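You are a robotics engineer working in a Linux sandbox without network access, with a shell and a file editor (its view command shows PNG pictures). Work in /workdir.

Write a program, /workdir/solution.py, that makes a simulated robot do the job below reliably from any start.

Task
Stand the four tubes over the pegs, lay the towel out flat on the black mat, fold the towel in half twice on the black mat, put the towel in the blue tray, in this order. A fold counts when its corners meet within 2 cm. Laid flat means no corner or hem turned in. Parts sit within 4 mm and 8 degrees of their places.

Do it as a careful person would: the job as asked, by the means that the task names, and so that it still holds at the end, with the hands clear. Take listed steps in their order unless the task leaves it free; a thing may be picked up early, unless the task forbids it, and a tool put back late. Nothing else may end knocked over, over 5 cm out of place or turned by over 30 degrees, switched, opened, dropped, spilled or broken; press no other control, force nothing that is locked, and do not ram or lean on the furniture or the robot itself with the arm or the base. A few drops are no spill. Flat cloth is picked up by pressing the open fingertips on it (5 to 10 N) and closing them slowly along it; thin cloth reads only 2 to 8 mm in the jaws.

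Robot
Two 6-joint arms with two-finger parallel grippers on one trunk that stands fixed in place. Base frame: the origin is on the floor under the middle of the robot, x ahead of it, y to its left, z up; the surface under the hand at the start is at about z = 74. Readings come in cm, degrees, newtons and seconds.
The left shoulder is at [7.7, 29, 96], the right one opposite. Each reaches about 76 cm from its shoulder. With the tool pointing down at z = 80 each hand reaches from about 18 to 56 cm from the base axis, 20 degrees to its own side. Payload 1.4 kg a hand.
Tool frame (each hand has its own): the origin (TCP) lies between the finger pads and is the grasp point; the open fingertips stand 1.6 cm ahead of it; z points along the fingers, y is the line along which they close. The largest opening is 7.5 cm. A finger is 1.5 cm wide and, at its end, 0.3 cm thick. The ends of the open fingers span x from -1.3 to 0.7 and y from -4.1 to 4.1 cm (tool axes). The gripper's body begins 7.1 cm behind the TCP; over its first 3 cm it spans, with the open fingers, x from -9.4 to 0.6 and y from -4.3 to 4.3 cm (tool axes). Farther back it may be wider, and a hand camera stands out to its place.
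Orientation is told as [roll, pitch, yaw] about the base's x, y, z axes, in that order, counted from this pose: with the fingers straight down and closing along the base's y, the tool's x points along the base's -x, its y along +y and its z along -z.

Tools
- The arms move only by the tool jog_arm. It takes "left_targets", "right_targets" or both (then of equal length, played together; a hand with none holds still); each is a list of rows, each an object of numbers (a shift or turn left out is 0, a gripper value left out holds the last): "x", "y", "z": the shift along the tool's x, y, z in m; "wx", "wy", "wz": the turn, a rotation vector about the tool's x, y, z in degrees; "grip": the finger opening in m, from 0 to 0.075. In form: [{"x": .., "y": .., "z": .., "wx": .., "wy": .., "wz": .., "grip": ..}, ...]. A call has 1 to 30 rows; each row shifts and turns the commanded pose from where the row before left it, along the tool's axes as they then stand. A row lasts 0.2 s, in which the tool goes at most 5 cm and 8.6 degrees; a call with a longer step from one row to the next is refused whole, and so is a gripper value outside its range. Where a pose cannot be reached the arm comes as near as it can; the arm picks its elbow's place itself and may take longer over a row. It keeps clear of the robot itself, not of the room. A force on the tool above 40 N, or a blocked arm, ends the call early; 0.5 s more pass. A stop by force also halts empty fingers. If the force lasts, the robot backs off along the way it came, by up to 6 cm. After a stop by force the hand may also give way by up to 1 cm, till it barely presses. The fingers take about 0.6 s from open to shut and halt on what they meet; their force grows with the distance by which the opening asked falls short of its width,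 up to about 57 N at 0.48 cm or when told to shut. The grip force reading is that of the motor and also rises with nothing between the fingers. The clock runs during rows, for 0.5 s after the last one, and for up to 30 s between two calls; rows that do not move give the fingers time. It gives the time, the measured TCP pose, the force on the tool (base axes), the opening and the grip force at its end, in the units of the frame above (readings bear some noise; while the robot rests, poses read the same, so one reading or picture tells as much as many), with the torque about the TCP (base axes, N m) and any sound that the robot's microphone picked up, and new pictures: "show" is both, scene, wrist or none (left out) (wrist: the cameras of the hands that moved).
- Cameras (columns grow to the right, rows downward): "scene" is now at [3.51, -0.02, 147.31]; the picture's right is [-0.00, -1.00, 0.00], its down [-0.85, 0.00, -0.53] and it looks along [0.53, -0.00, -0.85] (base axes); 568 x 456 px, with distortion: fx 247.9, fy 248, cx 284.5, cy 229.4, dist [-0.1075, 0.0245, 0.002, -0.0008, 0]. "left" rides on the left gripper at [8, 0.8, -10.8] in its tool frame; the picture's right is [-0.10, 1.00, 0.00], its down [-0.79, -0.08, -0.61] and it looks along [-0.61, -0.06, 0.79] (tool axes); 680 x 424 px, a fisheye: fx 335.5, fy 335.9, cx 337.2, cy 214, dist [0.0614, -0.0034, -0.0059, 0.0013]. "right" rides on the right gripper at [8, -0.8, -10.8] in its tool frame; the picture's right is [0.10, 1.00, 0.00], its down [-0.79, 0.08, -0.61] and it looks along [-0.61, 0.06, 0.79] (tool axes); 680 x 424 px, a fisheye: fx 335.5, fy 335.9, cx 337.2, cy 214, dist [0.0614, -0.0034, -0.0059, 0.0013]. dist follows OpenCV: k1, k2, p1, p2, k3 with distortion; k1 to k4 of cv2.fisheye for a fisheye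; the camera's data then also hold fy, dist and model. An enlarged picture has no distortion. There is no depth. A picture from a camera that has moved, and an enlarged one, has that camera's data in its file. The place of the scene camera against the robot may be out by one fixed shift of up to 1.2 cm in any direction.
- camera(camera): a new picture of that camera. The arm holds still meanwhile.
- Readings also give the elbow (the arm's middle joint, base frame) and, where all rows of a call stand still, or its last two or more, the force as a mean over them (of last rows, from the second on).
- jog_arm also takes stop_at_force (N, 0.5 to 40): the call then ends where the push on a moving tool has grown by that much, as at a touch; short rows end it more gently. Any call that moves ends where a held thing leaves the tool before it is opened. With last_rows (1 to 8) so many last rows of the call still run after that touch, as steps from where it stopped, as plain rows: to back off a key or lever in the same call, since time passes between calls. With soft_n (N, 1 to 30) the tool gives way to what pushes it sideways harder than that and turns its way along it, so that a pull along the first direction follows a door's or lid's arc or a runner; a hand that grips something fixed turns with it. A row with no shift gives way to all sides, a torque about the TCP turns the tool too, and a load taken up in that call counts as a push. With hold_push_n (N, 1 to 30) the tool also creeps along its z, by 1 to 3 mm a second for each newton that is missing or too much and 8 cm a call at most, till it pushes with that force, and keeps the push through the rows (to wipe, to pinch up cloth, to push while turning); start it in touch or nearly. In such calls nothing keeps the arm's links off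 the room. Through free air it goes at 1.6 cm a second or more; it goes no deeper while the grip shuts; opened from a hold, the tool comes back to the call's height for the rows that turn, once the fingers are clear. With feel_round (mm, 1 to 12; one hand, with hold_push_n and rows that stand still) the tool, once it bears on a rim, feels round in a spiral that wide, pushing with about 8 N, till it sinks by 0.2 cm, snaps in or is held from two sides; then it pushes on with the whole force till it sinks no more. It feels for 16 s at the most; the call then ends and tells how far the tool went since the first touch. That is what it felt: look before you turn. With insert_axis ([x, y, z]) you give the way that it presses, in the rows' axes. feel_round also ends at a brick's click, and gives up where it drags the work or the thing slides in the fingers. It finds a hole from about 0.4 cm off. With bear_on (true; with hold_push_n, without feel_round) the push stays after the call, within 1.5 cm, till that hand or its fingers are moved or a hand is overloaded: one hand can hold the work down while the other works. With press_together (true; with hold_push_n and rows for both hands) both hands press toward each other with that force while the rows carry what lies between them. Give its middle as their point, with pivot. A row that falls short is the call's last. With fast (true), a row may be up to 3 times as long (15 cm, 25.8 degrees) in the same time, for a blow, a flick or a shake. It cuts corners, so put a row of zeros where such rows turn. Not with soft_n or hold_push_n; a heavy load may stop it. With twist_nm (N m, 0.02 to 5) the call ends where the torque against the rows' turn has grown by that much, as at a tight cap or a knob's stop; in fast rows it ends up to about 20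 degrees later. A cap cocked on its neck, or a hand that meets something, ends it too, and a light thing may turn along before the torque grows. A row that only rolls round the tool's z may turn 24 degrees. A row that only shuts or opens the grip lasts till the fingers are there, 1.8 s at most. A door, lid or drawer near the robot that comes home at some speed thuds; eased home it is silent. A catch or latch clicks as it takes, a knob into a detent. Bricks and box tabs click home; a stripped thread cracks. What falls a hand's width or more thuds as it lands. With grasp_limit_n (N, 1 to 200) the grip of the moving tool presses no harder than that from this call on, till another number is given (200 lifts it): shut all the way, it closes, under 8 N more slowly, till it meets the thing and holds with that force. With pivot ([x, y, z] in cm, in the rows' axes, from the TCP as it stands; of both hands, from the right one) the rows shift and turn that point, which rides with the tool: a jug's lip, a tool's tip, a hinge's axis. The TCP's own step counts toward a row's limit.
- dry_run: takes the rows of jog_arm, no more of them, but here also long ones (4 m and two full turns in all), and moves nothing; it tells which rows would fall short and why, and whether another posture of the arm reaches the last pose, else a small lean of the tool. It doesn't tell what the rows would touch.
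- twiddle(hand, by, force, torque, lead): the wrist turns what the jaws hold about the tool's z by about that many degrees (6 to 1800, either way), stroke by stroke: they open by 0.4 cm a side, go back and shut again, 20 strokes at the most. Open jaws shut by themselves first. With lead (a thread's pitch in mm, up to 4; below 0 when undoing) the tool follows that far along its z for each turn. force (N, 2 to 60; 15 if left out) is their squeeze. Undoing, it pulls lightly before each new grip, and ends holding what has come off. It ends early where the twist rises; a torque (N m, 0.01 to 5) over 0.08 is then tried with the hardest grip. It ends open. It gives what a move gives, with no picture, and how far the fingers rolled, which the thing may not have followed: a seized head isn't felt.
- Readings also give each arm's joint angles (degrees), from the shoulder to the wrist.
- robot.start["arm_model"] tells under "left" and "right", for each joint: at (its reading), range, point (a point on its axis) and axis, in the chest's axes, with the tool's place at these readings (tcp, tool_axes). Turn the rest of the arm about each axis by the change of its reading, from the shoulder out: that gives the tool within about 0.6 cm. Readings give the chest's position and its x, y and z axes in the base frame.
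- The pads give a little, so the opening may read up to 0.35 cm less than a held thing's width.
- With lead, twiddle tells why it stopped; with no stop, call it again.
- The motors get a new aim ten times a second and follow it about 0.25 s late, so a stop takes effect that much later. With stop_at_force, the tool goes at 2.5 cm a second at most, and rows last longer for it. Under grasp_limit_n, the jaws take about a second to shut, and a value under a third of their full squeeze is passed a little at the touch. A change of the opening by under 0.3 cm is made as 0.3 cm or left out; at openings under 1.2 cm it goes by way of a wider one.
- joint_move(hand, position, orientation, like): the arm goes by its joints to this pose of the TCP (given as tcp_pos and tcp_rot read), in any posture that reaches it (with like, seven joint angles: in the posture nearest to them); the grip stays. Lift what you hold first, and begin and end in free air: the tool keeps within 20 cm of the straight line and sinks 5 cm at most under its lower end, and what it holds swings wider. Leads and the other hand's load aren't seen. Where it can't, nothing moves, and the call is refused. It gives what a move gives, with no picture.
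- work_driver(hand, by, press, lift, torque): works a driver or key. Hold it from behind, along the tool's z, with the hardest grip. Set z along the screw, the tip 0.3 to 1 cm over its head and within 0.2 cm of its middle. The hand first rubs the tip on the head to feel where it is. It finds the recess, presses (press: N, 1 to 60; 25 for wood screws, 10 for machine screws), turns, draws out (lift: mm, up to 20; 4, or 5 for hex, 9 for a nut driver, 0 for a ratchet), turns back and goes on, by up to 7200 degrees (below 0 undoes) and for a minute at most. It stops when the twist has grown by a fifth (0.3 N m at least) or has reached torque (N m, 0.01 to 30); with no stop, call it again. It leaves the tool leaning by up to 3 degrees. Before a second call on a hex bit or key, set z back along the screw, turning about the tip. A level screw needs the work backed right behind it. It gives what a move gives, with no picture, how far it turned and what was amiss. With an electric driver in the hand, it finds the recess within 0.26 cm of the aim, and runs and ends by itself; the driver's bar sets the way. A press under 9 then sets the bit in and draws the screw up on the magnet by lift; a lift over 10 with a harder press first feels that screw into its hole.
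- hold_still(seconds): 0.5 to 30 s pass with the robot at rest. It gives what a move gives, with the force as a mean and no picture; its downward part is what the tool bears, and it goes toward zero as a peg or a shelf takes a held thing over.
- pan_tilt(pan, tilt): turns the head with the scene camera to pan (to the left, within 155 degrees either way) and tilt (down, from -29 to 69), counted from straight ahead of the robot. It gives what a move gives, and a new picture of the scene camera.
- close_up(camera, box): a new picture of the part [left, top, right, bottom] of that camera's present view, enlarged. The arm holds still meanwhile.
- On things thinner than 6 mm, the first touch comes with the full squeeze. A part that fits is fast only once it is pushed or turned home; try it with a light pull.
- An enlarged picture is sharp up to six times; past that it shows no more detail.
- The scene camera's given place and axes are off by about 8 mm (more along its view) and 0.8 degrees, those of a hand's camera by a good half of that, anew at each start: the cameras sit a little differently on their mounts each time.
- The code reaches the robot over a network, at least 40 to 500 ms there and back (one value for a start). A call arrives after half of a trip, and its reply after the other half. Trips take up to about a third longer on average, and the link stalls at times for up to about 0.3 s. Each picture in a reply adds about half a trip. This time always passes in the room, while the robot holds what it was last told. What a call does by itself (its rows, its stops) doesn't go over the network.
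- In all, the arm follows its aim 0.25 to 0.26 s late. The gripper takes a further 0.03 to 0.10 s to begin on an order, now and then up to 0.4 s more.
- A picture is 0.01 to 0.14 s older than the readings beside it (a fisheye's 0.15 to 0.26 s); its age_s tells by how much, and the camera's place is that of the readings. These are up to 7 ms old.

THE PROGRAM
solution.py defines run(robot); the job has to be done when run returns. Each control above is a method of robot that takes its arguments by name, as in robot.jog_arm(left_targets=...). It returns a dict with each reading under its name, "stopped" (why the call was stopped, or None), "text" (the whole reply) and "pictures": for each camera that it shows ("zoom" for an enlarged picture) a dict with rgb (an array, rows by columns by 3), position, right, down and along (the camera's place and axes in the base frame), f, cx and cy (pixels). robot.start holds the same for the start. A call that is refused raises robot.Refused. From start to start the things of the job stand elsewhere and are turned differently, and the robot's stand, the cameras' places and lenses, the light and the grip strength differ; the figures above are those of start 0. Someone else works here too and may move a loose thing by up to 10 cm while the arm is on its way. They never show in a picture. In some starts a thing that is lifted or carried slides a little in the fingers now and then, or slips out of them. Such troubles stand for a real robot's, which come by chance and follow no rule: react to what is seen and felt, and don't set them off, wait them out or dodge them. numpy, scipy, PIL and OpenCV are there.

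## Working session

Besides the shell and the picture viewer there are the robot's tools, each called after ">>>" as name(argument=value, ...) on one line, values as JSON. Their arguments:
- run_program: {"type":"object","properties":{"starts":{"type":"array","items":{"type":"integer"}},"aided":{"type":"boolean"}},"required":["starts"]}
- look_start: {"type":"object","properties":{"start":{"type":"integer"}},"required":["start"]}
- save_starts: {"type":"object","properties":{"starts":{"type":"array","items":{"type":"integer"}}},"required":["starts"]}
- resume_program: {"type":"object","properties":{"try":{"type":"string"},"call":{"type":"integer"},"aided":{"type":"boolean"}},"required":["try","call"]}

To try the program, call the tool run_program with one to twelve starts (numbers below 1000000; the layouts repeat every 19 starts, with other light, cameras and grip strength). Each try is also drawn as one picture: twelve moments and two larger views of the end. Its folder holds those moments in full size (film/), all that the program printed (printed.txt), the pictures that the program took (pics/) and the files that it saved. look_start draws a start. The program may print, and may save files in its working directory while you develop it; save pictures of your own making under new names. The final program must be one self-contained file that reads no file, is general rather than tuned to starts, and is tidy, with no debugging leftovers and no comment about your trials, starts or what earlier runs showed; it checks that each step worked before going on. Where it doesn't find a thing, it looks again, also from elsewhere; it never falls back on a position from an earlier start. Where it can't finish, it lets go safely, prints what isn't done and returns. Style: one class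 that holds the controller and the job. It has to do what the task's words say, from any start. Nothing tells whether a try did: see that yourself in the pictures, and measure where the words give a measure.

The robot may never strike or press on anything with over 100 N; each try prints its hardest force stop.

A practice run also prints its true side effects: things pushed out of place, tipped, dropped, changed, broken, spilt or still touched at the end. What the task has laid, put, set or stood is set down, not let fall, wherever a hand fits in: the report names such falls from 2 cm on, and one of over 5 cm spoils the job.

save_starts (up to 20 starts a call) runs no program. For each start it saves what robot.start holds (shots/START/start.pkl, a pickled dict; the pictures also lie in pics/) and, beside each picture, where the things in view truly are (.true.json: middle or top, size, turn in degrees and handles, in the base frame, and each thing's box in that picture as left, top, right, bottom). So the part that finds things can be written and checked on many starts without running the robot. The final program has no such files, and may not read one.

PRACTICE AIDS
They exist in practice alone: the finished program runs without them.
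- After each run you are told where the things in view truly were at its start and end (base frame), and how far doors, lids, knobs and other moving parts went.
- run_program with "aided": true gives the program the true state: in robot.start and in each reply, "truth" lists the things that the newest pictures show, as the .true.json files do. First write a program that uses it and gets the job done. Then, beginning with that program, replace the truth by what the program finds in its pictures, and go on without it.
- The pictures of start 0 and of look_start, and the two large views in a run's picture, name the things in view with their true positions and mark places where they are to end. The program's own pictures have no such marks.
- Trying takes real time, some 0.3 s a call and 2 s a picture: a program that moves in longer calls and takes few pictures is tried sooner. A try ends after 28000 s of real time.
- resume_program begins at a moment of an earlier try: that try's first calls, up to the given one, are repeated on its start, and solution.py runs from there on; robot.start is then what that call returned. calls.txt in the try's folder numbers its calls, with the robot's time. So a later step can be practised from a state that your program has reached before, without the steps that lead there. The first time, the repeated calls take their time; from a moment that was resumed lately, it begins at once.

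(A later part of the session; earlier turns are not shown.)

>>> run_program(starts=[120,121,122,123,124,125,126,127,128,129,130,131], aided=true)

```text
start 120: the program ran to its end; ended at 970 s after 492 calls; force stops 0; side effects: none; picture: runs/130_start120/film.png
truly, at the start (base frame, cm): peg drainer middle [62.3, -33.4, 76.5], turned 22.0 degrees; rinsed tube middle [40.8, -29.6, 77.3], turned 3.0 degrees; rinsed tube middle [49.6, -30.5, 77.3], turned 83.0 degrees; rinsed tube middle [30.8, -29.5, 77.3], turned -57.0 degrees; rinsed tube middle [38.0, -39.5, 77.3], turned 110.0 degrees; towel middle [61.9, 34.8, 75.9], its own corners [[56.7, 39.5, 77.2], [58.1, 25.3, 74.5], [71.3, 27.4, 74.5], [67.9, 44.1, 74.8]], 31% lying open; black mat top [48.0, -1.5, 74.3], turned -90.0 degrees; tray top [40.2, 32.9, 74.4], turned -90.0 degrees; blue tray middle [40.2, 32.9, 75.1], turned -90.0 degrees; low tub middle [62.4, 34.7, 76.0], turned -80.0 degrees
truly, at the end (base frame, cm): peg drainer middle [62.3, -33.4, 76.5], turned 22.0 degrees; rinsed tube middle [40.8, -29.6, 77.3], turned 3.0 degrees; rinsed tube middle [49.6, -30.5, 77.3], turned 83.0 degrees; rinsed tube middle [30.8, -29.5, 77.3], turned -57.0 degrees; rinsed tube middle [38.0, -39.5, 77.3], turned 110.0 degrees; towel middle [39.4, -8.4, 74.8], its own corners [[32.7, -16.4, 74.4], [33.4, -16.6, 74.6], [33.5, -15.4, 75.2], [33.8, -16.5, 74.6]], 27% lying open; black mat top [48.0, -1.5, 74.3], turned -90.0 degrees; tray top [40.2, 32.9, 74.4], turned -91.0 degrees; blue tray middle [40.2, 32.9, 75.1], turned -91.0 degrees

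start 121: the program ran to its end; ended at 832 s after 501 calls; force stops 0; side effects: gc cloth on the floor; picture: runs/130_start121/film.png
truly, at the start (base frame, cm): peg drainer middle [55.0, -24.6, 76.5], turned -86.0 degrees; rinsed tube middle [61.5, -34.4, 77.3], turned -159.0 degrees; rinsed tube middle [44.9, -22.8, 77.3], turned 165.0 degrees; rinsed tube middle [37.8, -25.8, 77.3], turned -52.0 degrees; rinsed tube middle [35.7, -33.3, 77.3], turned -124.0 degrees; towel middle [55.4, 40.7, 75.9], its own corners [[50.9, 46.1, 77.2], [50.3, 31.8, 74.5], [63.6, 32.1, 74.5], [62.6, 49.1, 74.8]], 30% lying open; black mat top [43.0, 3.5, 74.3], turned -90.0 degrees; tray top [33.5, 39.2, 74.4], turned -93.0 degrees; blue tray middle [33.5, 39.2, 75.1], turned -93.0 degrees; low tub middle [55.8, 40.6, 76.0], turned -88.0 degrees
truly, at the end (base frame, cm): peg drainer middle [55.0, -24.6, 76.5], turned -86.0 degrees; rinsed tube middle [61.5, -34.4, 77.3], turned -159.0 degrees; rinsed tube middle [44.9, -22.8, 77.3], turned 165.0 degrees; rinsed tube middle [37.8, -25.8, 77.3], turned -52.0 degrees; rinsed tube middle [35.7, -33.3, 77.3], turned -124.0 degrees; towel middle [19.5, 33.0, 1.2], its own corners [[9.1, 28.0, 0.4], [6.0, 32.4, 2.0], [20.1, 23.2, 1.8], [26.7, 40.1, 3.5]], 32% lying open; black mat top [43.0, 3.5, 74.3], turned -90.0 degrees; tray top [33.5, 39.2, 74.4], turned -93.0 degrees; blue tray middle [33.5, 39.2, 75.1], turned -93.0 degrees
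while spreading the towel: the fingers got no hold of the towel
while spreading the towel: a pose was out of reach
while spreading the towel: a pose was out of reach
while spreading the towel: the fingers got no hold of the towel
CRASH Unfinished('the towel was not found')

start 122: the program ran to its end; ended at 1174 s after 722 calls; force stops 0; side effects: none; picture: runs/130_start122/film.png
truly, at the start (base frame, cm): peg drainer middle [56.8, -33.1, 76.5], turned -3.0 degrees; rinsed tube middle [21.6, -37.2, 77.3], turned 68.0 degrees; rinsed tube middle [35.2, -32.7, 77.3], turned -135.0 degrees; rinsed tube middle [22.6, -29.1, 77.3], turned -106.0 degrees; rinsed tube middle [28.1, -28.7, 77.3], turned -147.0 degrees; towel middle [57.5, 33.2, 75.9], its own corners [[52.4, 38.0, 77.2], [53.5, 23.8, 74.5], [66.7, 25.6, 74.5], [63.7, 42.4, 74.8]], 30% lying open; black mat top [38.0, -1.5, 74.3], turned -90.0 degrees; tray top [28.6, 34.4, 74.4], turned -86.0 degrees; blue tray middle [28.6, 34.4, 75.1], turned -86.0 degrees; low tub middle [58.0, 33.1, 76.0], turned -81.0 degrees
truly, at the end (base frame, cm): peg drainer middle [56.8, -33.1, 76.5], turned -3.0 degrees; rinsed tube middle [21.6, -37.2, 77.3], turned 68.0 degrees; rinsed tube middle [35.2, -32.7, 77.3], turned -135.0 degrees; rinsed tube middle [22.6, -29.1, 77.3], turned -106.0 degrees; rinsed tube middle [28.1, -28.7, 77.3], turned -147.0 degrees; towel middle [34.1, -6.6, 74.9], its own corners [[29.0, -16.4, 74.6], [27.4, -13.6, 75.0], [29.6, -15.9, 74.4], [27.6, -12.6, 75.2]], 29% lying open; black mat top [38.0, -1.5, 74.3], turned -90.0 degrees; tray top [28.2, 35.3, 74.4], turned -88.0 degrees; blue tray middle [28.2, 35.3, 75.1], turned -88.0 degrees; low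 tub middle [58.0, 33.1, 76.0], turned -81.0 degrees
while spreading the towel: a pose was out of reach

start 123: the program ran to its end; ended at 1080 s after 513 calls; force stops 1, the hardest at 40 N; side effects: none; picture: runs/130_start123/film.png
truly, at the start (base frame, cm): peg drainer middle [50.0, -26.0, 76.5], turned -90.0 degrees; rinsed tube middle [41.2, -34.0, 77.3], turned 91.0 degrees; rinsed tube middle [51.0, -35.9, 77.3], turned 35.0 degrees; rinsed tube middle [28.5, -21.5, 77.3], turned -97.0 degrees; rinsed tube middle [35.5, -31.8, 77.3], turned -23.0 degrees; towel middle [60.1, 36.0, 75.9], its own corners [[56.2, 41.8, 77.2], [54.0, 27.8, 74.5], [67.3, 26.5, 74.5], [68.1, 43.6, 74.8]], 30% lying open; black mat top [43.0, 3.5, 74.3], turned -90.0 degrees; tray top [34.5, 38.0, 74.4], turned -90.0 degrees; blue tray middle [34.5, 38.0, 75.1], turned -90.0 degrees
truly, at the end (base frame, cm): peg drainer middle [50.0, -26.0, 76.5], turned -90.0 degrees; rinsed tube middle [41.2, -34.0, 77.3], turned 91.0 degrees; rinsed tube middle [51.0, -35.9, 77.3], turned 35.0 degrees; rinsed tube middle [28.5, -21.5, 77.3], turned -97.0 degrees; rinsed tube middle [35.5, -31.8, 77.3], turned -23.0 degrees; towel middle [45.2, 2.0, 74.5], its own corners [[58.0, -15.1, 75.1], [57.6, 16.7, 75.4], [32.6, 18.9, 74.4], [33.2, -14.4, 75.0]], 97% lying open; black mat top [43.0, 3.5, 74.3], turned -90.0 degrees; tray top [34.5, 38.0, 74.4], turned -90.0 degrees; blue tray middle [34.5, 38.0, 75.1], turned -90.0 degrees
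while spreading the towel: stopped in row 8 (left hand): the held thing left the tool; the commanded pose is now the measured one
while spreading the towel: stopped in row 4 (right hand): the held thing left the tool; the commanded pose is now the measured one
while spreading the towel: stopped in row 3 (right hand): the held thing left the tool; the commanded pose is now the measured one
while spreading the towel: stopped in row 8 (left hand): the force on the tool passed its limit at 40 N (the readings are from after the stop); the commanded pose is now the measured one

start 124: the program ran to its end; ended at 1262 s after 764 calls; force stops 0; side effects: none; picture: runs/130_start124/film.png
truly, at the start (base frame, cm): peg drainer middle [51.8, -27.0, 76.5], turned 104.0 degrees; rinsed tube middle [29.6, -23.4, 77.3], turned 44.0 degrees; rinsed tube middle [39.1, -29.9, 77.3], turned -2.0 degrees; rinsed tube middle [29.9, -29.2, 77.3], turned 65.0 degrees; rinsed tube middle [34.6, -35.4, 77.3], turned 134.0 degrees; towel middle [57.0, 38.1, 75.9], its own corners [[53.6, 44.2, 77.2], [50.3, 30.3, 74.5], [63.5, 28.1, 74.5], [65.6, 45.0, 74.8]], 30% lying open; black mat top [43.0, 3.5, 74.3], turned -90.0 degrees; tray top [32.0, 38.0, 74.4], turned -90.0 degrees; blue tray middle [32.0, 38.0, 75.1], turned -90.0 degrees; low tub middle [57.4, 37.9, 76.0], turned -98.0 degrees
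truly, at the end (base frame, cm): peg drainer middle [51.8, -27.0, 76.5], turned 104.0 degrees; rinsed tube middle [29.6, -23.4, 77.3], turned 44.0 degrees; rinsed tube middle [38.8, -29.9, 77.3], turned 0.0 degrees; rinsed tube middle [29.9, -29.2, 77.3], turned 65.0 degrees; rinsed tube middle [34.6, -35.4, 77.3], turned 134.0 degrees; towel middle [36.8, -6.6, 74.9], its own corners [[28.8, -14.1, 74.9], [31.3, -15.1, 74.5], [30.9, -13.0, 75.5], [32.3, -14.8, 74.9]], 27% lying open; black mat top [43.0, 3.5, 74.3], turned -90.0 degrees; tray top [32.0, 38.0, 74.4], turned -90.0 degrees; blue tray middle [32.0, 38.0, 75.1], turned -90.0 degrees; low tub middle [57.4, 37.9, 76.0], turned -98.0 degrees
while spreading the towel: the fingers got no hold of the towel

start 125: the program ran to its end; ended at 1213 s after 583 calls; force stops 0; side effects: none; picture: runs/130_start125/film.png
truly, at the start (base frame, cm): peg drainer middle [44.4, -34.3, 76.5], turned -172.0 degrees; rinsed tube middle [33.6, -28.2, 77.3], turned -97.0 degrees; rinsed tube middle [27.6, -39.0, 77.3], turned -36.0 degrees; rinsed tube middle [33.7, -36.3, 77.3], turned -105.0 degrees; rinsed tube middle [26.9, -31.0, 77.3], turned -162.0 degrees; towel middle [49.2, 32.5, 75.9], its own corners [[45.1, 38.2, 77.2], [43.3, 24.1, 74.5], [56.6, 23.2, 74.5], [57.0, 40.3, 74.8]], 30% lying open; black mat top [38.0, -1.5, 74.3], turned -90.0 degrees; tray top [28.0, 34.3, 74.4], turned -87.0 degrees; blue tray middle [28.0, 34.3, 75.1], turned -87.0 degrees; low tub middle [49.6, 32.3, 76.0], turned -93.0 degrees
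truly, at the end (base frame, cm): peg drainer middle [44.4, -34.3, 76.5], turned -172.0 degrees; rinsed tube middle [33.6, -28.2, 77.3], turned -97.0 degrees; rinsed tube middle [27.6, -39.0, 77.3], turned -36.0 degrees; rinsed tube middle [33.7, -36.3, 77.3], turned -105.0 degrees; rinsed tube middle [26.9, -31.0, 77.3], turned -162.0 degrees; towel middle [33.7, -8.5, 74.8], its own corners [[27.5, -15.7, 75.3], [28.7, -16.2, 74.4], [27.0, -16.0, 74.4], [28.0, -17.6, 74.8]], 28% lying open; black mat top [38.0, -1.5, 74.3], turned -90.0 degrees; tray top [28.0, 34.3, 74.4], turned -87.0 degrees; blue tray middle [28.0, 34.3, 75.1], turned -87.0 degrees; low tub middle [49.6, 32.3, 76.0], turned -93.0 degrees
while spreading the towel: the fingers got no hold of the towel
while spreading the towel: a pose was out of reach

start 126: the program ran to its end; ended at 1442 s after 722 calls; force stops 0; side effects: none; picture: runs/130_start126/film.png
truly, at the start (base frame, cm): peg drainer middle [65.3, -37.4, 76.5], turned -105.0 degrees; rinsed tube middle [54.5, -36.4, 77.3], turned 60.0 degrees; rinsed tube middle [27.7, -33.0, 77.3], turned -28.0 degrees; rinsed tube middle [30.6, -39.2, 77.3], turned 121.0 degrees; rinsed tube middle [48.9, -31.4, 77.3], turned -161.0 degrees; towel middle [62.8, 27.0, 75.9], its own corners [[58.6, 32.5, 77.2], [57.3, 18.3, 74.5], [70.7, 18.0, 74.5], [70.4, 35.1, 74.8]], 31% lying open; black mat top [43.0, -6.5, 74.3], turned -90.0 degrees; tray top [32.9, 27.4, 74.4], turned -91.0 degrees; blue tray middle [32.9, 27.4, 75.1], turned -91.0 degrees
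truly, at the end (base frame, cm): peg drainer middle [65.3, -37.4, 76.5], turned -105.0 degrees; rinsed tube middle [54.5, -36.4, 77.3], turned 60.0 degrees; rinsed tube middle [27.7, -33.0, 77.3], turned -28.0 degrees; rinsed tube middle [30.6, -39.2, 77.3], turned 121.0 degrees; rinsed tube middle [48.9, -31.4, 77.3], turned -161.0 degrees; towel middle [38.3, -14.2, 75.0], its own corners [[33.0, -24.1, 74.5], [32.1, -20.9, 75.3], [31.7, -21.6, 74.4], [32.6, -21.4, 75.4]], 27% lying open; black mat top [43.0, -6.5, 74.3], turned -90.0 degrees; tray top [32.4, 28.4, 74.4], turned -94.0 degrees; blue tray middle [32.4, 28.4, 75.1], turned -94.0 degrees
while spreading the towel: stopped in row 6 (left hand): the held thing left the tool; the commanded pose is now the measured one
while spreading the towel: the fingers got no hold of the towel
while spreading the towel: stopped in row 6 (left hand): the held thing left the tool; the commanded pose is now the measured one

start 127: the program ran to its end; ended at 135 s after 93 calls; force stops 0; side effects: none; picture: runs/130_start127/film.png
truly, at the start (base frame, cm): peg drainer middle [50.7, -27.8, 76.5], turned 46.0 degrees; rinsed tube middle [38.9, -27.8, 77.3], turned -121.0 degrees; rinsed tube middle [36.4, -21.7, 77.3], turned -62.0 degrees; rinsed tube middle [32.1, -34.3, 77.3], turned 110.0 degrees; rinsed tube middle [30.0, -24.9, 77.3], turned -169.0 degrees; towel middle [59.6, 40.7, 75.9], its own corners [[56.2, 46.8, 77.2], [52.9, 33.0, 74.5], [66.1, 30.7, 74.5], [68.3, 47.7, 74.8]], 30% lying open; black mat top [43.0, 3.5, 74.3], turned -90.0 degrees; tray top [33.0, 37.4, 74.4], turned -91.0 degrees; blue tray middle [33.0, 37.4, 75.1], turned -91.0 degrees
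truly, at the end (base frame, cm): peg drainer middle [50.7, -27.8, 76.5], turned 46.0 degrees; rinsed tube middle [38.9, -27.8, 77.3], turned -121.0 degrees; rinsed tube middle [36.4, -21.7, 77.3], turned -62.0 degrees; rinsed tube middle [32.1, -34.3, 77.3], turned 110.0 degrees; rinsed tube middle [30.0, -24.9, 77.3], turned -169.0 degrees; towel middle [59.2, 40.7, 75.8], its own corners [[56.2, 46.8, 77.2], [51.3, 32.6, 74.5], [66.2, 30.7, 74.5], [68.2, 47.7, 74.8]], 32% lying open; black mat top [43.0, 3.5, 74.3], turned -90.0 degrees; tray top [33.0, 37.4, 74.4], turned -91.0 degrees; blue tray middle [33.0, 37.4, 75.1], turned -91.0 degrees
while spreading the towel: the fingers got no hold of the towel
CRASH Unfinished('the towel was not found')

start 128: the program ran to its end; ended at 870 s after 542 calls; force stops 0; side effects: none; picture: runs/130_start128/film.png
truly, at the start (base frame, cm): peg drainer middle [57.1, -28.5, 76.5], turned 89.0 degrees; rinsed tube middle [28.0, -25.4, 77.3], turned 93.0 degrees; rinsed tube middle [39.2, -25.8, 77.3], turned 179.0 degrees; rinsed tube middle [38.0, -20.1, 77.3], turned -1.0 degrees; rinsed tube middle [33.7, -26.2, 77.3], turned 157.0 degrees; towel middle [58.9, 40.1, 75.9], its own corners [[53.7, 44.8, 77.2], [54.9, 30.6, 74.5], [68.2, 32.6, 74.5], [64.9, 49.4, 74.8]], 31% lying open; black mat top [43.0, 3.5, 74.3], turned -90.0 degrees; tray top [33.8, 39.3, 74.4], turned -96.0 degrees; blue tray middle [33.8, 39.3, 75.1], turned -96.0 degrees; low tub middle [59.3, 40.0, 76.0], turned -80.0 degrees
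truly, at the end (base frame, cm): peg drainer middle [57.1, -28.5, 76.5], turned 89.0 degrees; rinsed tube middle [28.0, -25.4, 77.3], turned 93.0 degrees; rinsed tube middle [39.2, -25.8, 77.3], turned 179.0 degrees; rinsed tube middle [38.0, -20.1, 77.3], turned -1.0 degrees; rinsed tube middle [33.7, -26.2, 77.3], turned 157.0 degrees; towel middle [37.4, -5.8, 75.0], its own corners [[32.6, -14.4, 74.7], [37.9, -12.8, 74.9], [32.7, -13.9, 74.4], [34.0, -12.3, 76.9]], 25% lying open; black mat top [43.0, 3.5, 74.3], turned -90.0 degrees; tray top [33.8, 39.3, 74.4], turned -96.0 degrees; blue tray middle [33.8, 39.3, 75.1], turned -96.0 degrees

start 129: the program ran to its end; ended at 1152 s after 702 calls; force stops 0; side effects: none; picture: runs/130_start129/film.png
truly, at the start (base frame, cm): peg drainer middle [69.0, -32.3, 76.5], turned -27.0 degrees; rinsed tube middle [40.6, -32.8, 77.3], turned 28.0 degrees; rinsed tube middle [29.9, -23.9, 77.3], turned 165.0 degrees; rinsed tube middle [50.2, -39.1, 77.3], turned -73.0 degrees; rinsed tube middle [53.4, -32.7, 77.3], turned 84.0 degrees; towel middle [56.0, 36.4, 75.9], its own corners [[51.8, 42.0, 77.2], [50.5, 27.8, 74.5], [63.9, 27.4, 74.5], [63.6, 44.5, 74.8]], 30% lying open; black mat top [48.0, -1.5, 74.3], turned -90.0 degrees; tray top [36.6, 32.6, 74.4], turned -90.0 degrees; blue tray middle [36.6, 32.6, 75.1], turned -90.0 degrees; low tub middle [56.4, 36.3, 76.0], turned -90.0 degrees
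truly, at the end (base frame, cm): peg drainer middle [69.0, -32.3, 76.5], turned -27.0 degrees; rinsed tube middle [40.6, -32.8, 77.3], turned 28.0 degrees; rinsed tube middle [29.9, -23.9, 77.3], turned 165.0 degrees; rinsed tube middle [50.2, -39.1, 77.3], turned -73.0 degrees; rinsed tube middle [53.4, -32.7, 77.3], turned 84.0 degrees; towel middle [37.7, -7.6, 74.8], its own corners [[32.5, -16.5, 74.8], [32.1, -12.8, 76.2], [31.0, -15.3, 74.6], [31.7, -15.6, 75.3]], 28% lying open; black mat top [48.0, -1.5, 74.3], turned -90.0 degrees; tray top [36.6, 32.8, 74.4], turned -90.0 degrees; blue tray middle [36.6, 32.8, 75.1], turned -90.0 degrees; low tub middle [56.4, 36.3, 76.0], turned -90.0 degrees
while spreading the towel: stopped in row 4 (left hand): the held thing left the tool; the commanded pose is now the measured one

start 130: the program ran to its end; ended at 1252 s after 738 calls; force stops 0; side effects: none; picture: runs/130_start130/film.png
truly, at the start (base frame, cm): peg drainer middle [50.9, -25.7, 76.5], turned 89.0 degrees; rinsed tube middle [31.3, -28.6, 77.3], turned -176.0 degrees; rinsed tube middle [24.1, -24.3, 77.3], turned -8.0 degrees; rinsed tube middle [31.9, -22.6, 77.3], turned 89.0 degrees; rinsed tube middle [40.3, -33.5, 77.3], turned -150.0 degrees; towel middle [51.8, 36.5, 75.9], its own corners [[47.5, 42.1, 77.2], [46.2, 27.9, 74.5], [59.6, 27.6, 74.5], [59.3, 44.6, 74.8]], 30% lying open; black mat top [38.0, 3.5, 74.3], turned -90.0 degrees; tray top [28.0, 38.1, 74.4], turned -83.0 degrees; blue tray middle [28.0, 38.1, 75.1], turned -83.0 degrees; low tub middle [52.2, 36.4, 76.0], turned -90.0 degrees
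truly, at the end (base frame, cm): peg drainer middle [50.9, -25.7, 76.5], turned 89.0 degrees; rinsed tube middle [31.3, -28.6, 77.3], turned -176.0 degrees; rinsed tube middle [24.1, -24.3, 77.3], turned -8.0 degrees; rinsed tube middle [31.9, -22.6, 77.3], turned 89.0 degrees; rinsed tube middle [40.3, -33.5, 77.3], turned -150.0 degrees; towel middle [34.3, -6.2, 75.0], its own corners [[30.2, -16.3, 75.7], [27.7, -13.0, 75.0], [28.7, -14.8, 74.6], [28.1, -12.1, 76.2]], 27% lying open; black mat top [38.0, 3.5, 74.3], turned -90.0 degrees; tray top [28.0, 38.1, 74.4], turned -83.0 degrees; blue tray middle [28.0, 38.1, 75.1], turned -83.0 degrees; low tub middle [52.2, 36.4, 76.0], turned -90.0 degrees
while spreading the towel: stopped in row 4 (right hand): the held thing left the tool; the commanded pose is now the measured one
while spreading the towel: stopped in row 9 (right hand): the held thing left the tool; the commanded pose is now the measured one
while spreading the towel: stopped in row 4 (right hand): the held thing left the tool; the commanded pose is now the measured one
while spreading the towel: stopped in row 4 (right hand): the held thing left the tool; the commanded pose is now the measured one

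start 131: the program ran to its end; ended at 920 s after 560 calls; force stops 2, the hardest at 40 N; side effects: none; picture: runs/130_start131/film.png
truly, at the start (base frame, cm): peg drainer middle [56.6, -33.3, 76.5], turned -2.0 degrees; rinsed tube middle [31.7, -38.7, 77.3], turned 162.0 degrees; rinsed tube middle [37.4, -39.0, 77.3], turned -5.0 degrees; rinsed tube middle [36.3, -32.9, 77.3], turned -143.0 degrees; rinsed tube middle [33.6, -27.7, 77.3], turned -156.0 degrees; towel middle [67.8, 32.2, 75.9], its own corners [[65.3, 38.7, 77.2], [60.1, 25.4, 74.5], [72.9, 21.4, 74.5], [77.3, 37.9, 74.8]], 31% lying open; black mat top [48.0, -1.5, 74.3], turned -90.0 degrees; tray top [40.6, 34.6, 74.4], turned -92.0 degrees; blue tray middle [40.6, 34.6, 75.1], turned -92.0 degrees
truly, at the end (base frame, cm): peg drainer middle [56.6, -33.3, 76.5], turned -2.0 degrees; rinsed tube middle [31.7, -38.7, 77.3], turned 162.0 degrees; rinsed tube middle [37.4, -39.0, 77.3], turned -5.0 degrees; rinsed tube middle [36.3, -32.9, 77.3], turned -143.0 degrees; rinsed tube middle [33.6, -27.7, 77.3], turned -156.0 degrees; towel middle [39.6, -8.6, 74.9], its own corners [[33.5, -16.5, 75.5], [35.1, -17.3, 74.4], [36.5, -16.3, 75.6], [33.4, -16.2, 74.9]], 27% lying open; black mat top [48.0, -1.5, 74.3], turned -90.0 degrees; tray top [40.6, 34.6, 74.4], turned -92.0 degrees; blue tray middle [40.6, 34.6, 75.1], turned -92.0 degrees
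while spreading the towel: stopped in row 4 (left hand): the held thing left the tool; the commanded pose is now the measured one
```

```bash
cd /workdir && wc -l src/*.py && python3 dev/recs.py '130*' 12 | cut -c1-260
```

```text
  103 src/a_head.py
  174 src/b_geom.py
  139 src/c_motion.py
  219 src/d_cam.py
  120 src/e_tubes_see.py
  161 src/f_tubes.py
  193 src/g_cloth_see.py
  307 src/h_cloth.py
   86 src/i_fold.py
 1502 total
fold1: short | base moved L,R | true err L, R | measured L,R (vs base est)
120.0 2.7 near (34.6,16.5) mv (-0.2, 0.0,-0.2) ( 0.1,-0.2,-0.2) | err (-0.2,-0.4, 0.6) (-1.1, 0.2,-0.3) | meas (-0.3,-0.2) (-0.2, 0.3) 442
121.0 2.7 near (31.3,18.1) mv (-0.1, 0.0,-0.1) (-0.2,-0.5,-0.7) | err ( 0.4,-0.6, 0.4) ( 0.1,-0.5, 1.3) | meas ( 0.1,-0.5) (-0.4,-0.2) 440
122.0 2.7 near (29.0,17.0) mv ( 0.5,-0.1,-0.3) ( 0.1, 0.0,-0.7) | err (21.1,-11.2, 2.4) (-1.6,-0.4, 0.1) | meas (-0.5,-0.1) (-1.1,-0.6) 517
122.1 2.7 near (29.8,17.3) mv (-0.1, 0.1, 0.0) (-0.1,-0.1,-0.3) | err ( 1.2,-0.7, 0.5) (-0.1,-0.6, 0.3) | meas ( 1.0,-0.5) (-0.1,-0.3) 453
122.2 2.7 near (27.4,18.1) mv ( 0.1,-0.8, 0.0) ( 1.9,-1.1, 0.0) | err ( 0.6, 1.4, 0.4) (-1.8, 1.4, 0.8) | meas ( 1.0, 0.0) ( 0.2, 0.0) 449
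124.0 2.7 near (31.4,19.1) mv ( 0.6, 0.4,-0.1) ( 0.8,-0.1,-0.4) | err (-1.4,-0.4, 0.8) (-4.5, 0.4, 0.6) | meas (-1.0, 0.2) (-3.2, 0.3) 445
124.1 2.7 near (30.5,18.2) mv (-0.3, 0.0, 0.0) (-0.1,-0.2, 0.0) | err ( 0.6,-0.2, 1.0) (-0.1,-0.6, 1.3) | meas ( 0.4, 0.1) (-0.5,-0.2) 442
124.2 2.7 near (31.7,18.7) mv ( 0.0, 0.0,-0.1) ( 0.0,-0.8,-0.9) | err (-0.6, 0.0, 0.9) (-3.4, 0.4, 0.0) | meas (-0.6, 0.0) (-2.3, 0.3) 441
125.0 2.7 near (28.0,16.1) mv ( 0.9, 0.4,-0.3) (-0.2, 0.0,-0.3) | err (-0.9,-0.7,-0.1) (-0.5,-0.7, 0.4) | meas (-0.1,-0.2) (-0.3, 0.1) 441
125.1 2.7 near (28.4,16.8) mv ( 0.0, 0.0,-0.3) ( 0.9,-0.4, 0.0) | err (-0.7, 0.1, 0.5) (-1.4,-0.3, 0.2) | meas (-1.2, 0.1) (-0.6,-0.8) 467
126.0 2.7 near (32.4,11.6) mv ( 0.0, 0.1,-0.3) ( 0.0, 0.0, 0.0) | err (-0.8, 0.6, 0.7) ( 1.0,-0.1, 1.3) | meas (-0.1, 0.2) ( 0.2, 0.2) 441
128.0 2.7 near (30.5,19.1) mv ( 0.5, 0.4,-0.7) ( 0.0,-0.2,-0.6) | err (-1.3,-0.2, 0.2) (-2.1, 0.0, 0.8) | meas (-0.3, 0.2) (-1.2, 0.3) 438
128.2 2.7 near (31.3,19.5) mv ( 1.7, 0.7,-0.1) ( 0.4,-0.0, 0.0) | err (-5.9,-0.7,-0.6) ( 5.4, 1.5, 0.4) | meas (-3.7,-0.0) (-0.8, 0.1) 406
129.0 2.7 near (32.3,16.6) mv ( 0.0, 0.1, 0.0) (-0.1,-0.1,-0.2) | err ( 1.2, 0.6,-0.4) (-1.0, 0.1, 1.2) | meas ( 1.4, 0.2) (-0.9, 0.4) 441
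129.1 2.7 near (32.8,16.9) mv ( 0.3,-0.4,-0.3) ( 0.2,-0.3,-0.8) | err (-1.5, 0.7, 1.9) (-0.6, 0.6, 0.7) | meas (-1.4,-0.2) (-0.8,-0.2) 448
130.0 2.7 near (29.0,19.0) mv ( 0.0, 0.0, 0.0) (-0.1,-0.1,-0.1) | err ( 0.2,-0.3, 1.2) (-1.1,-0.6, 0.9) | meas (-0.4,-0.5) (-0.9,-0.4) 443
130.1 2.7 near (27.4,19.2) mv ( 0.2,-0.2, 0.0) ( 1.1,-0.7,-0.6) | err ( 0.7, 1.3, 0.4) (-0.5, 1.3, 0.5) | meas ( 0.8, 0.4) ( 0.4, 0.5) 466
131.6 2.7 near (32.4,17.4) mv ( 0.0, 0.0, 0.0) (-0.1,-0.2,-0.2) | err ( 0.8,-0.7, 0.4) ( 0.4,-0.5, 0.9) | meas ( 0.5,-0.7) ( 0.4,-0.1) 444
fold2: extra | L1 moved | L2-L1, L3-L1, L4-L1 | pair | meas
120.0 3.2 mv ( 0.0,-0.2) | (-1.1, 0.1,-0.2) (-0.4,-0.1, 0.0) (-0.3, 1.1, 0.6) | 1.5 | meas (-0.4, 1.0) 219
121.0 3.2 mv ( 0.0,-0.1) | (-0.2,-0.5, 1.2) ( 1.5,-1.2, 0.0) ( 2.4, 0.7, 0.9) | 2.9 | meas ( 0.6, 0.6) 228
122.0 3.2 mv ( 0.0, 0.0) | (-1.5,-0.2, 0.2) (10.9,18.3, 2.5) (-0.3, 1.3, 0.5) | 22.4 | meas ( 0.0, 0.8) 252
122.1 3.2 mv ( 0.0,-0.1) | (-0.4,-0.3, 0.3) ( 1.8,-1.1, 0.1) ( 0.4,-0.1, 0.6) | 2.3 | meas ( 0.6, 0.1) 232
122.2 3.2 mv ( 0.0, 0.4) | (-2.2, 2.3, 0.6) (-0.6,-0.5, 0.2) (-2.0, 3.3, 0.8) | 4.1 | meas ( 0.4,-2.5) 234
124.0 3.2 mv ( 0.0, 0.0) | (-4.5, 0.3, 0.5) (-1.7,-0.8, 0.4) (-0.8, 0.4, 1.0) | 4.5 | meas (-4.6, 0.5) 237
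124.1 3.2 mv ( 0.0,-0.1) | (-0.3,-0.6, 1.0) ( 1.6,-1.6, 0.7) ( 0.0, 0.0, 1.5) | 2.4 | meas ( 0.2, 0.4) 226
124.2 3.2 mv ( 0.0,-0.1) | (-3.5, 0.7, 0.0) (-1.0,-0.3,-0.4) (-1.4, 1.8, 0.6) | 3.6 | meas (-0.4, 0.4) 230
125.0 3.2 mv ( 0.0, 0.0) | (-0.6,-1.0, 0.2) ( 1.2,-1.5, 1.3) ( 1.4,-0.7, 1.1) | 2.3 | meas ( 1.2,-0.4) 227
125.1 3.2 mv ( 0.0, 0.0) | (-1.7, 0.2, 0.0) (-0.7,-1.4, 0.4) (-1.2, 0.5, 0.9) | 2.0 | meas ( 0.2, 0.0) 234
126.0 3.2 mv ( 0.1,-0.1) | ( 0.4, 0.7, 0.9) ( 1.3,-2.5, 0.1) ( 0.9, 0.2, 1.0) | 3.4 | meas ( 0.6, 0.2) 233
128.0 3.2 mv ( 0.1, 0.0) | (-2.1,-0.1, 0.7) (-0.2, 0.1, 0.7) (-0.1, 2.0, 0.8) | 2.9 | meas ( 0.4, 1.7) 219
128.2 3.2 mv ( 0.0, 0.0) | ( 5.2, 1.0, 0.5) (-0.1,-0.5, 0.3) ( 1.3, 1.6, 2.5) | 5.5 | meas (-3.2, 0.8) 197
129.0 3.2 mv ( 0.1, 0.1) | (-2.3, 1.1, 0.6) ( 2.2,-1.7, 0.2) ( 0.3, 0.0, 0.0) | 5.3 | meas ( 0.4, 0.4) 232
129.1 3.2 mv ( 0.0, 0.0) | (-0.8, 0.9, 0.5) (-1.5, 1.2,-0.2) (-0.4, 3.7, 1.4) | 4.0 | meas (-2.3, 0.6) 227
130.0 3.2 mv ( 0.0, 0.0) | (-1.4,-0.6, 0.2) ( 0.9,-1.0, 0.3) (-0.2, 0.7, 0.9) | 2.3 | meas ( 0.0, 0.2) 225
130.1 3.2 mv ( 0.0, 0.0) | (-1.0, 1.8, 0.4) ( 1.5,-1.5, 1.1) (-0.6, 2.7, 1.6) | 4.7 | meas ( 0.2, 2.2) 232
131.6 3.2 mv ( 0.0, 0.0) | ( 0.1,-0.3, 0.6) ( 1.7,-1.1,-0.5) ( 3.1,-0.1, 0.7) | 3.2 | meas ( 1.7,-0.6) 230
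```

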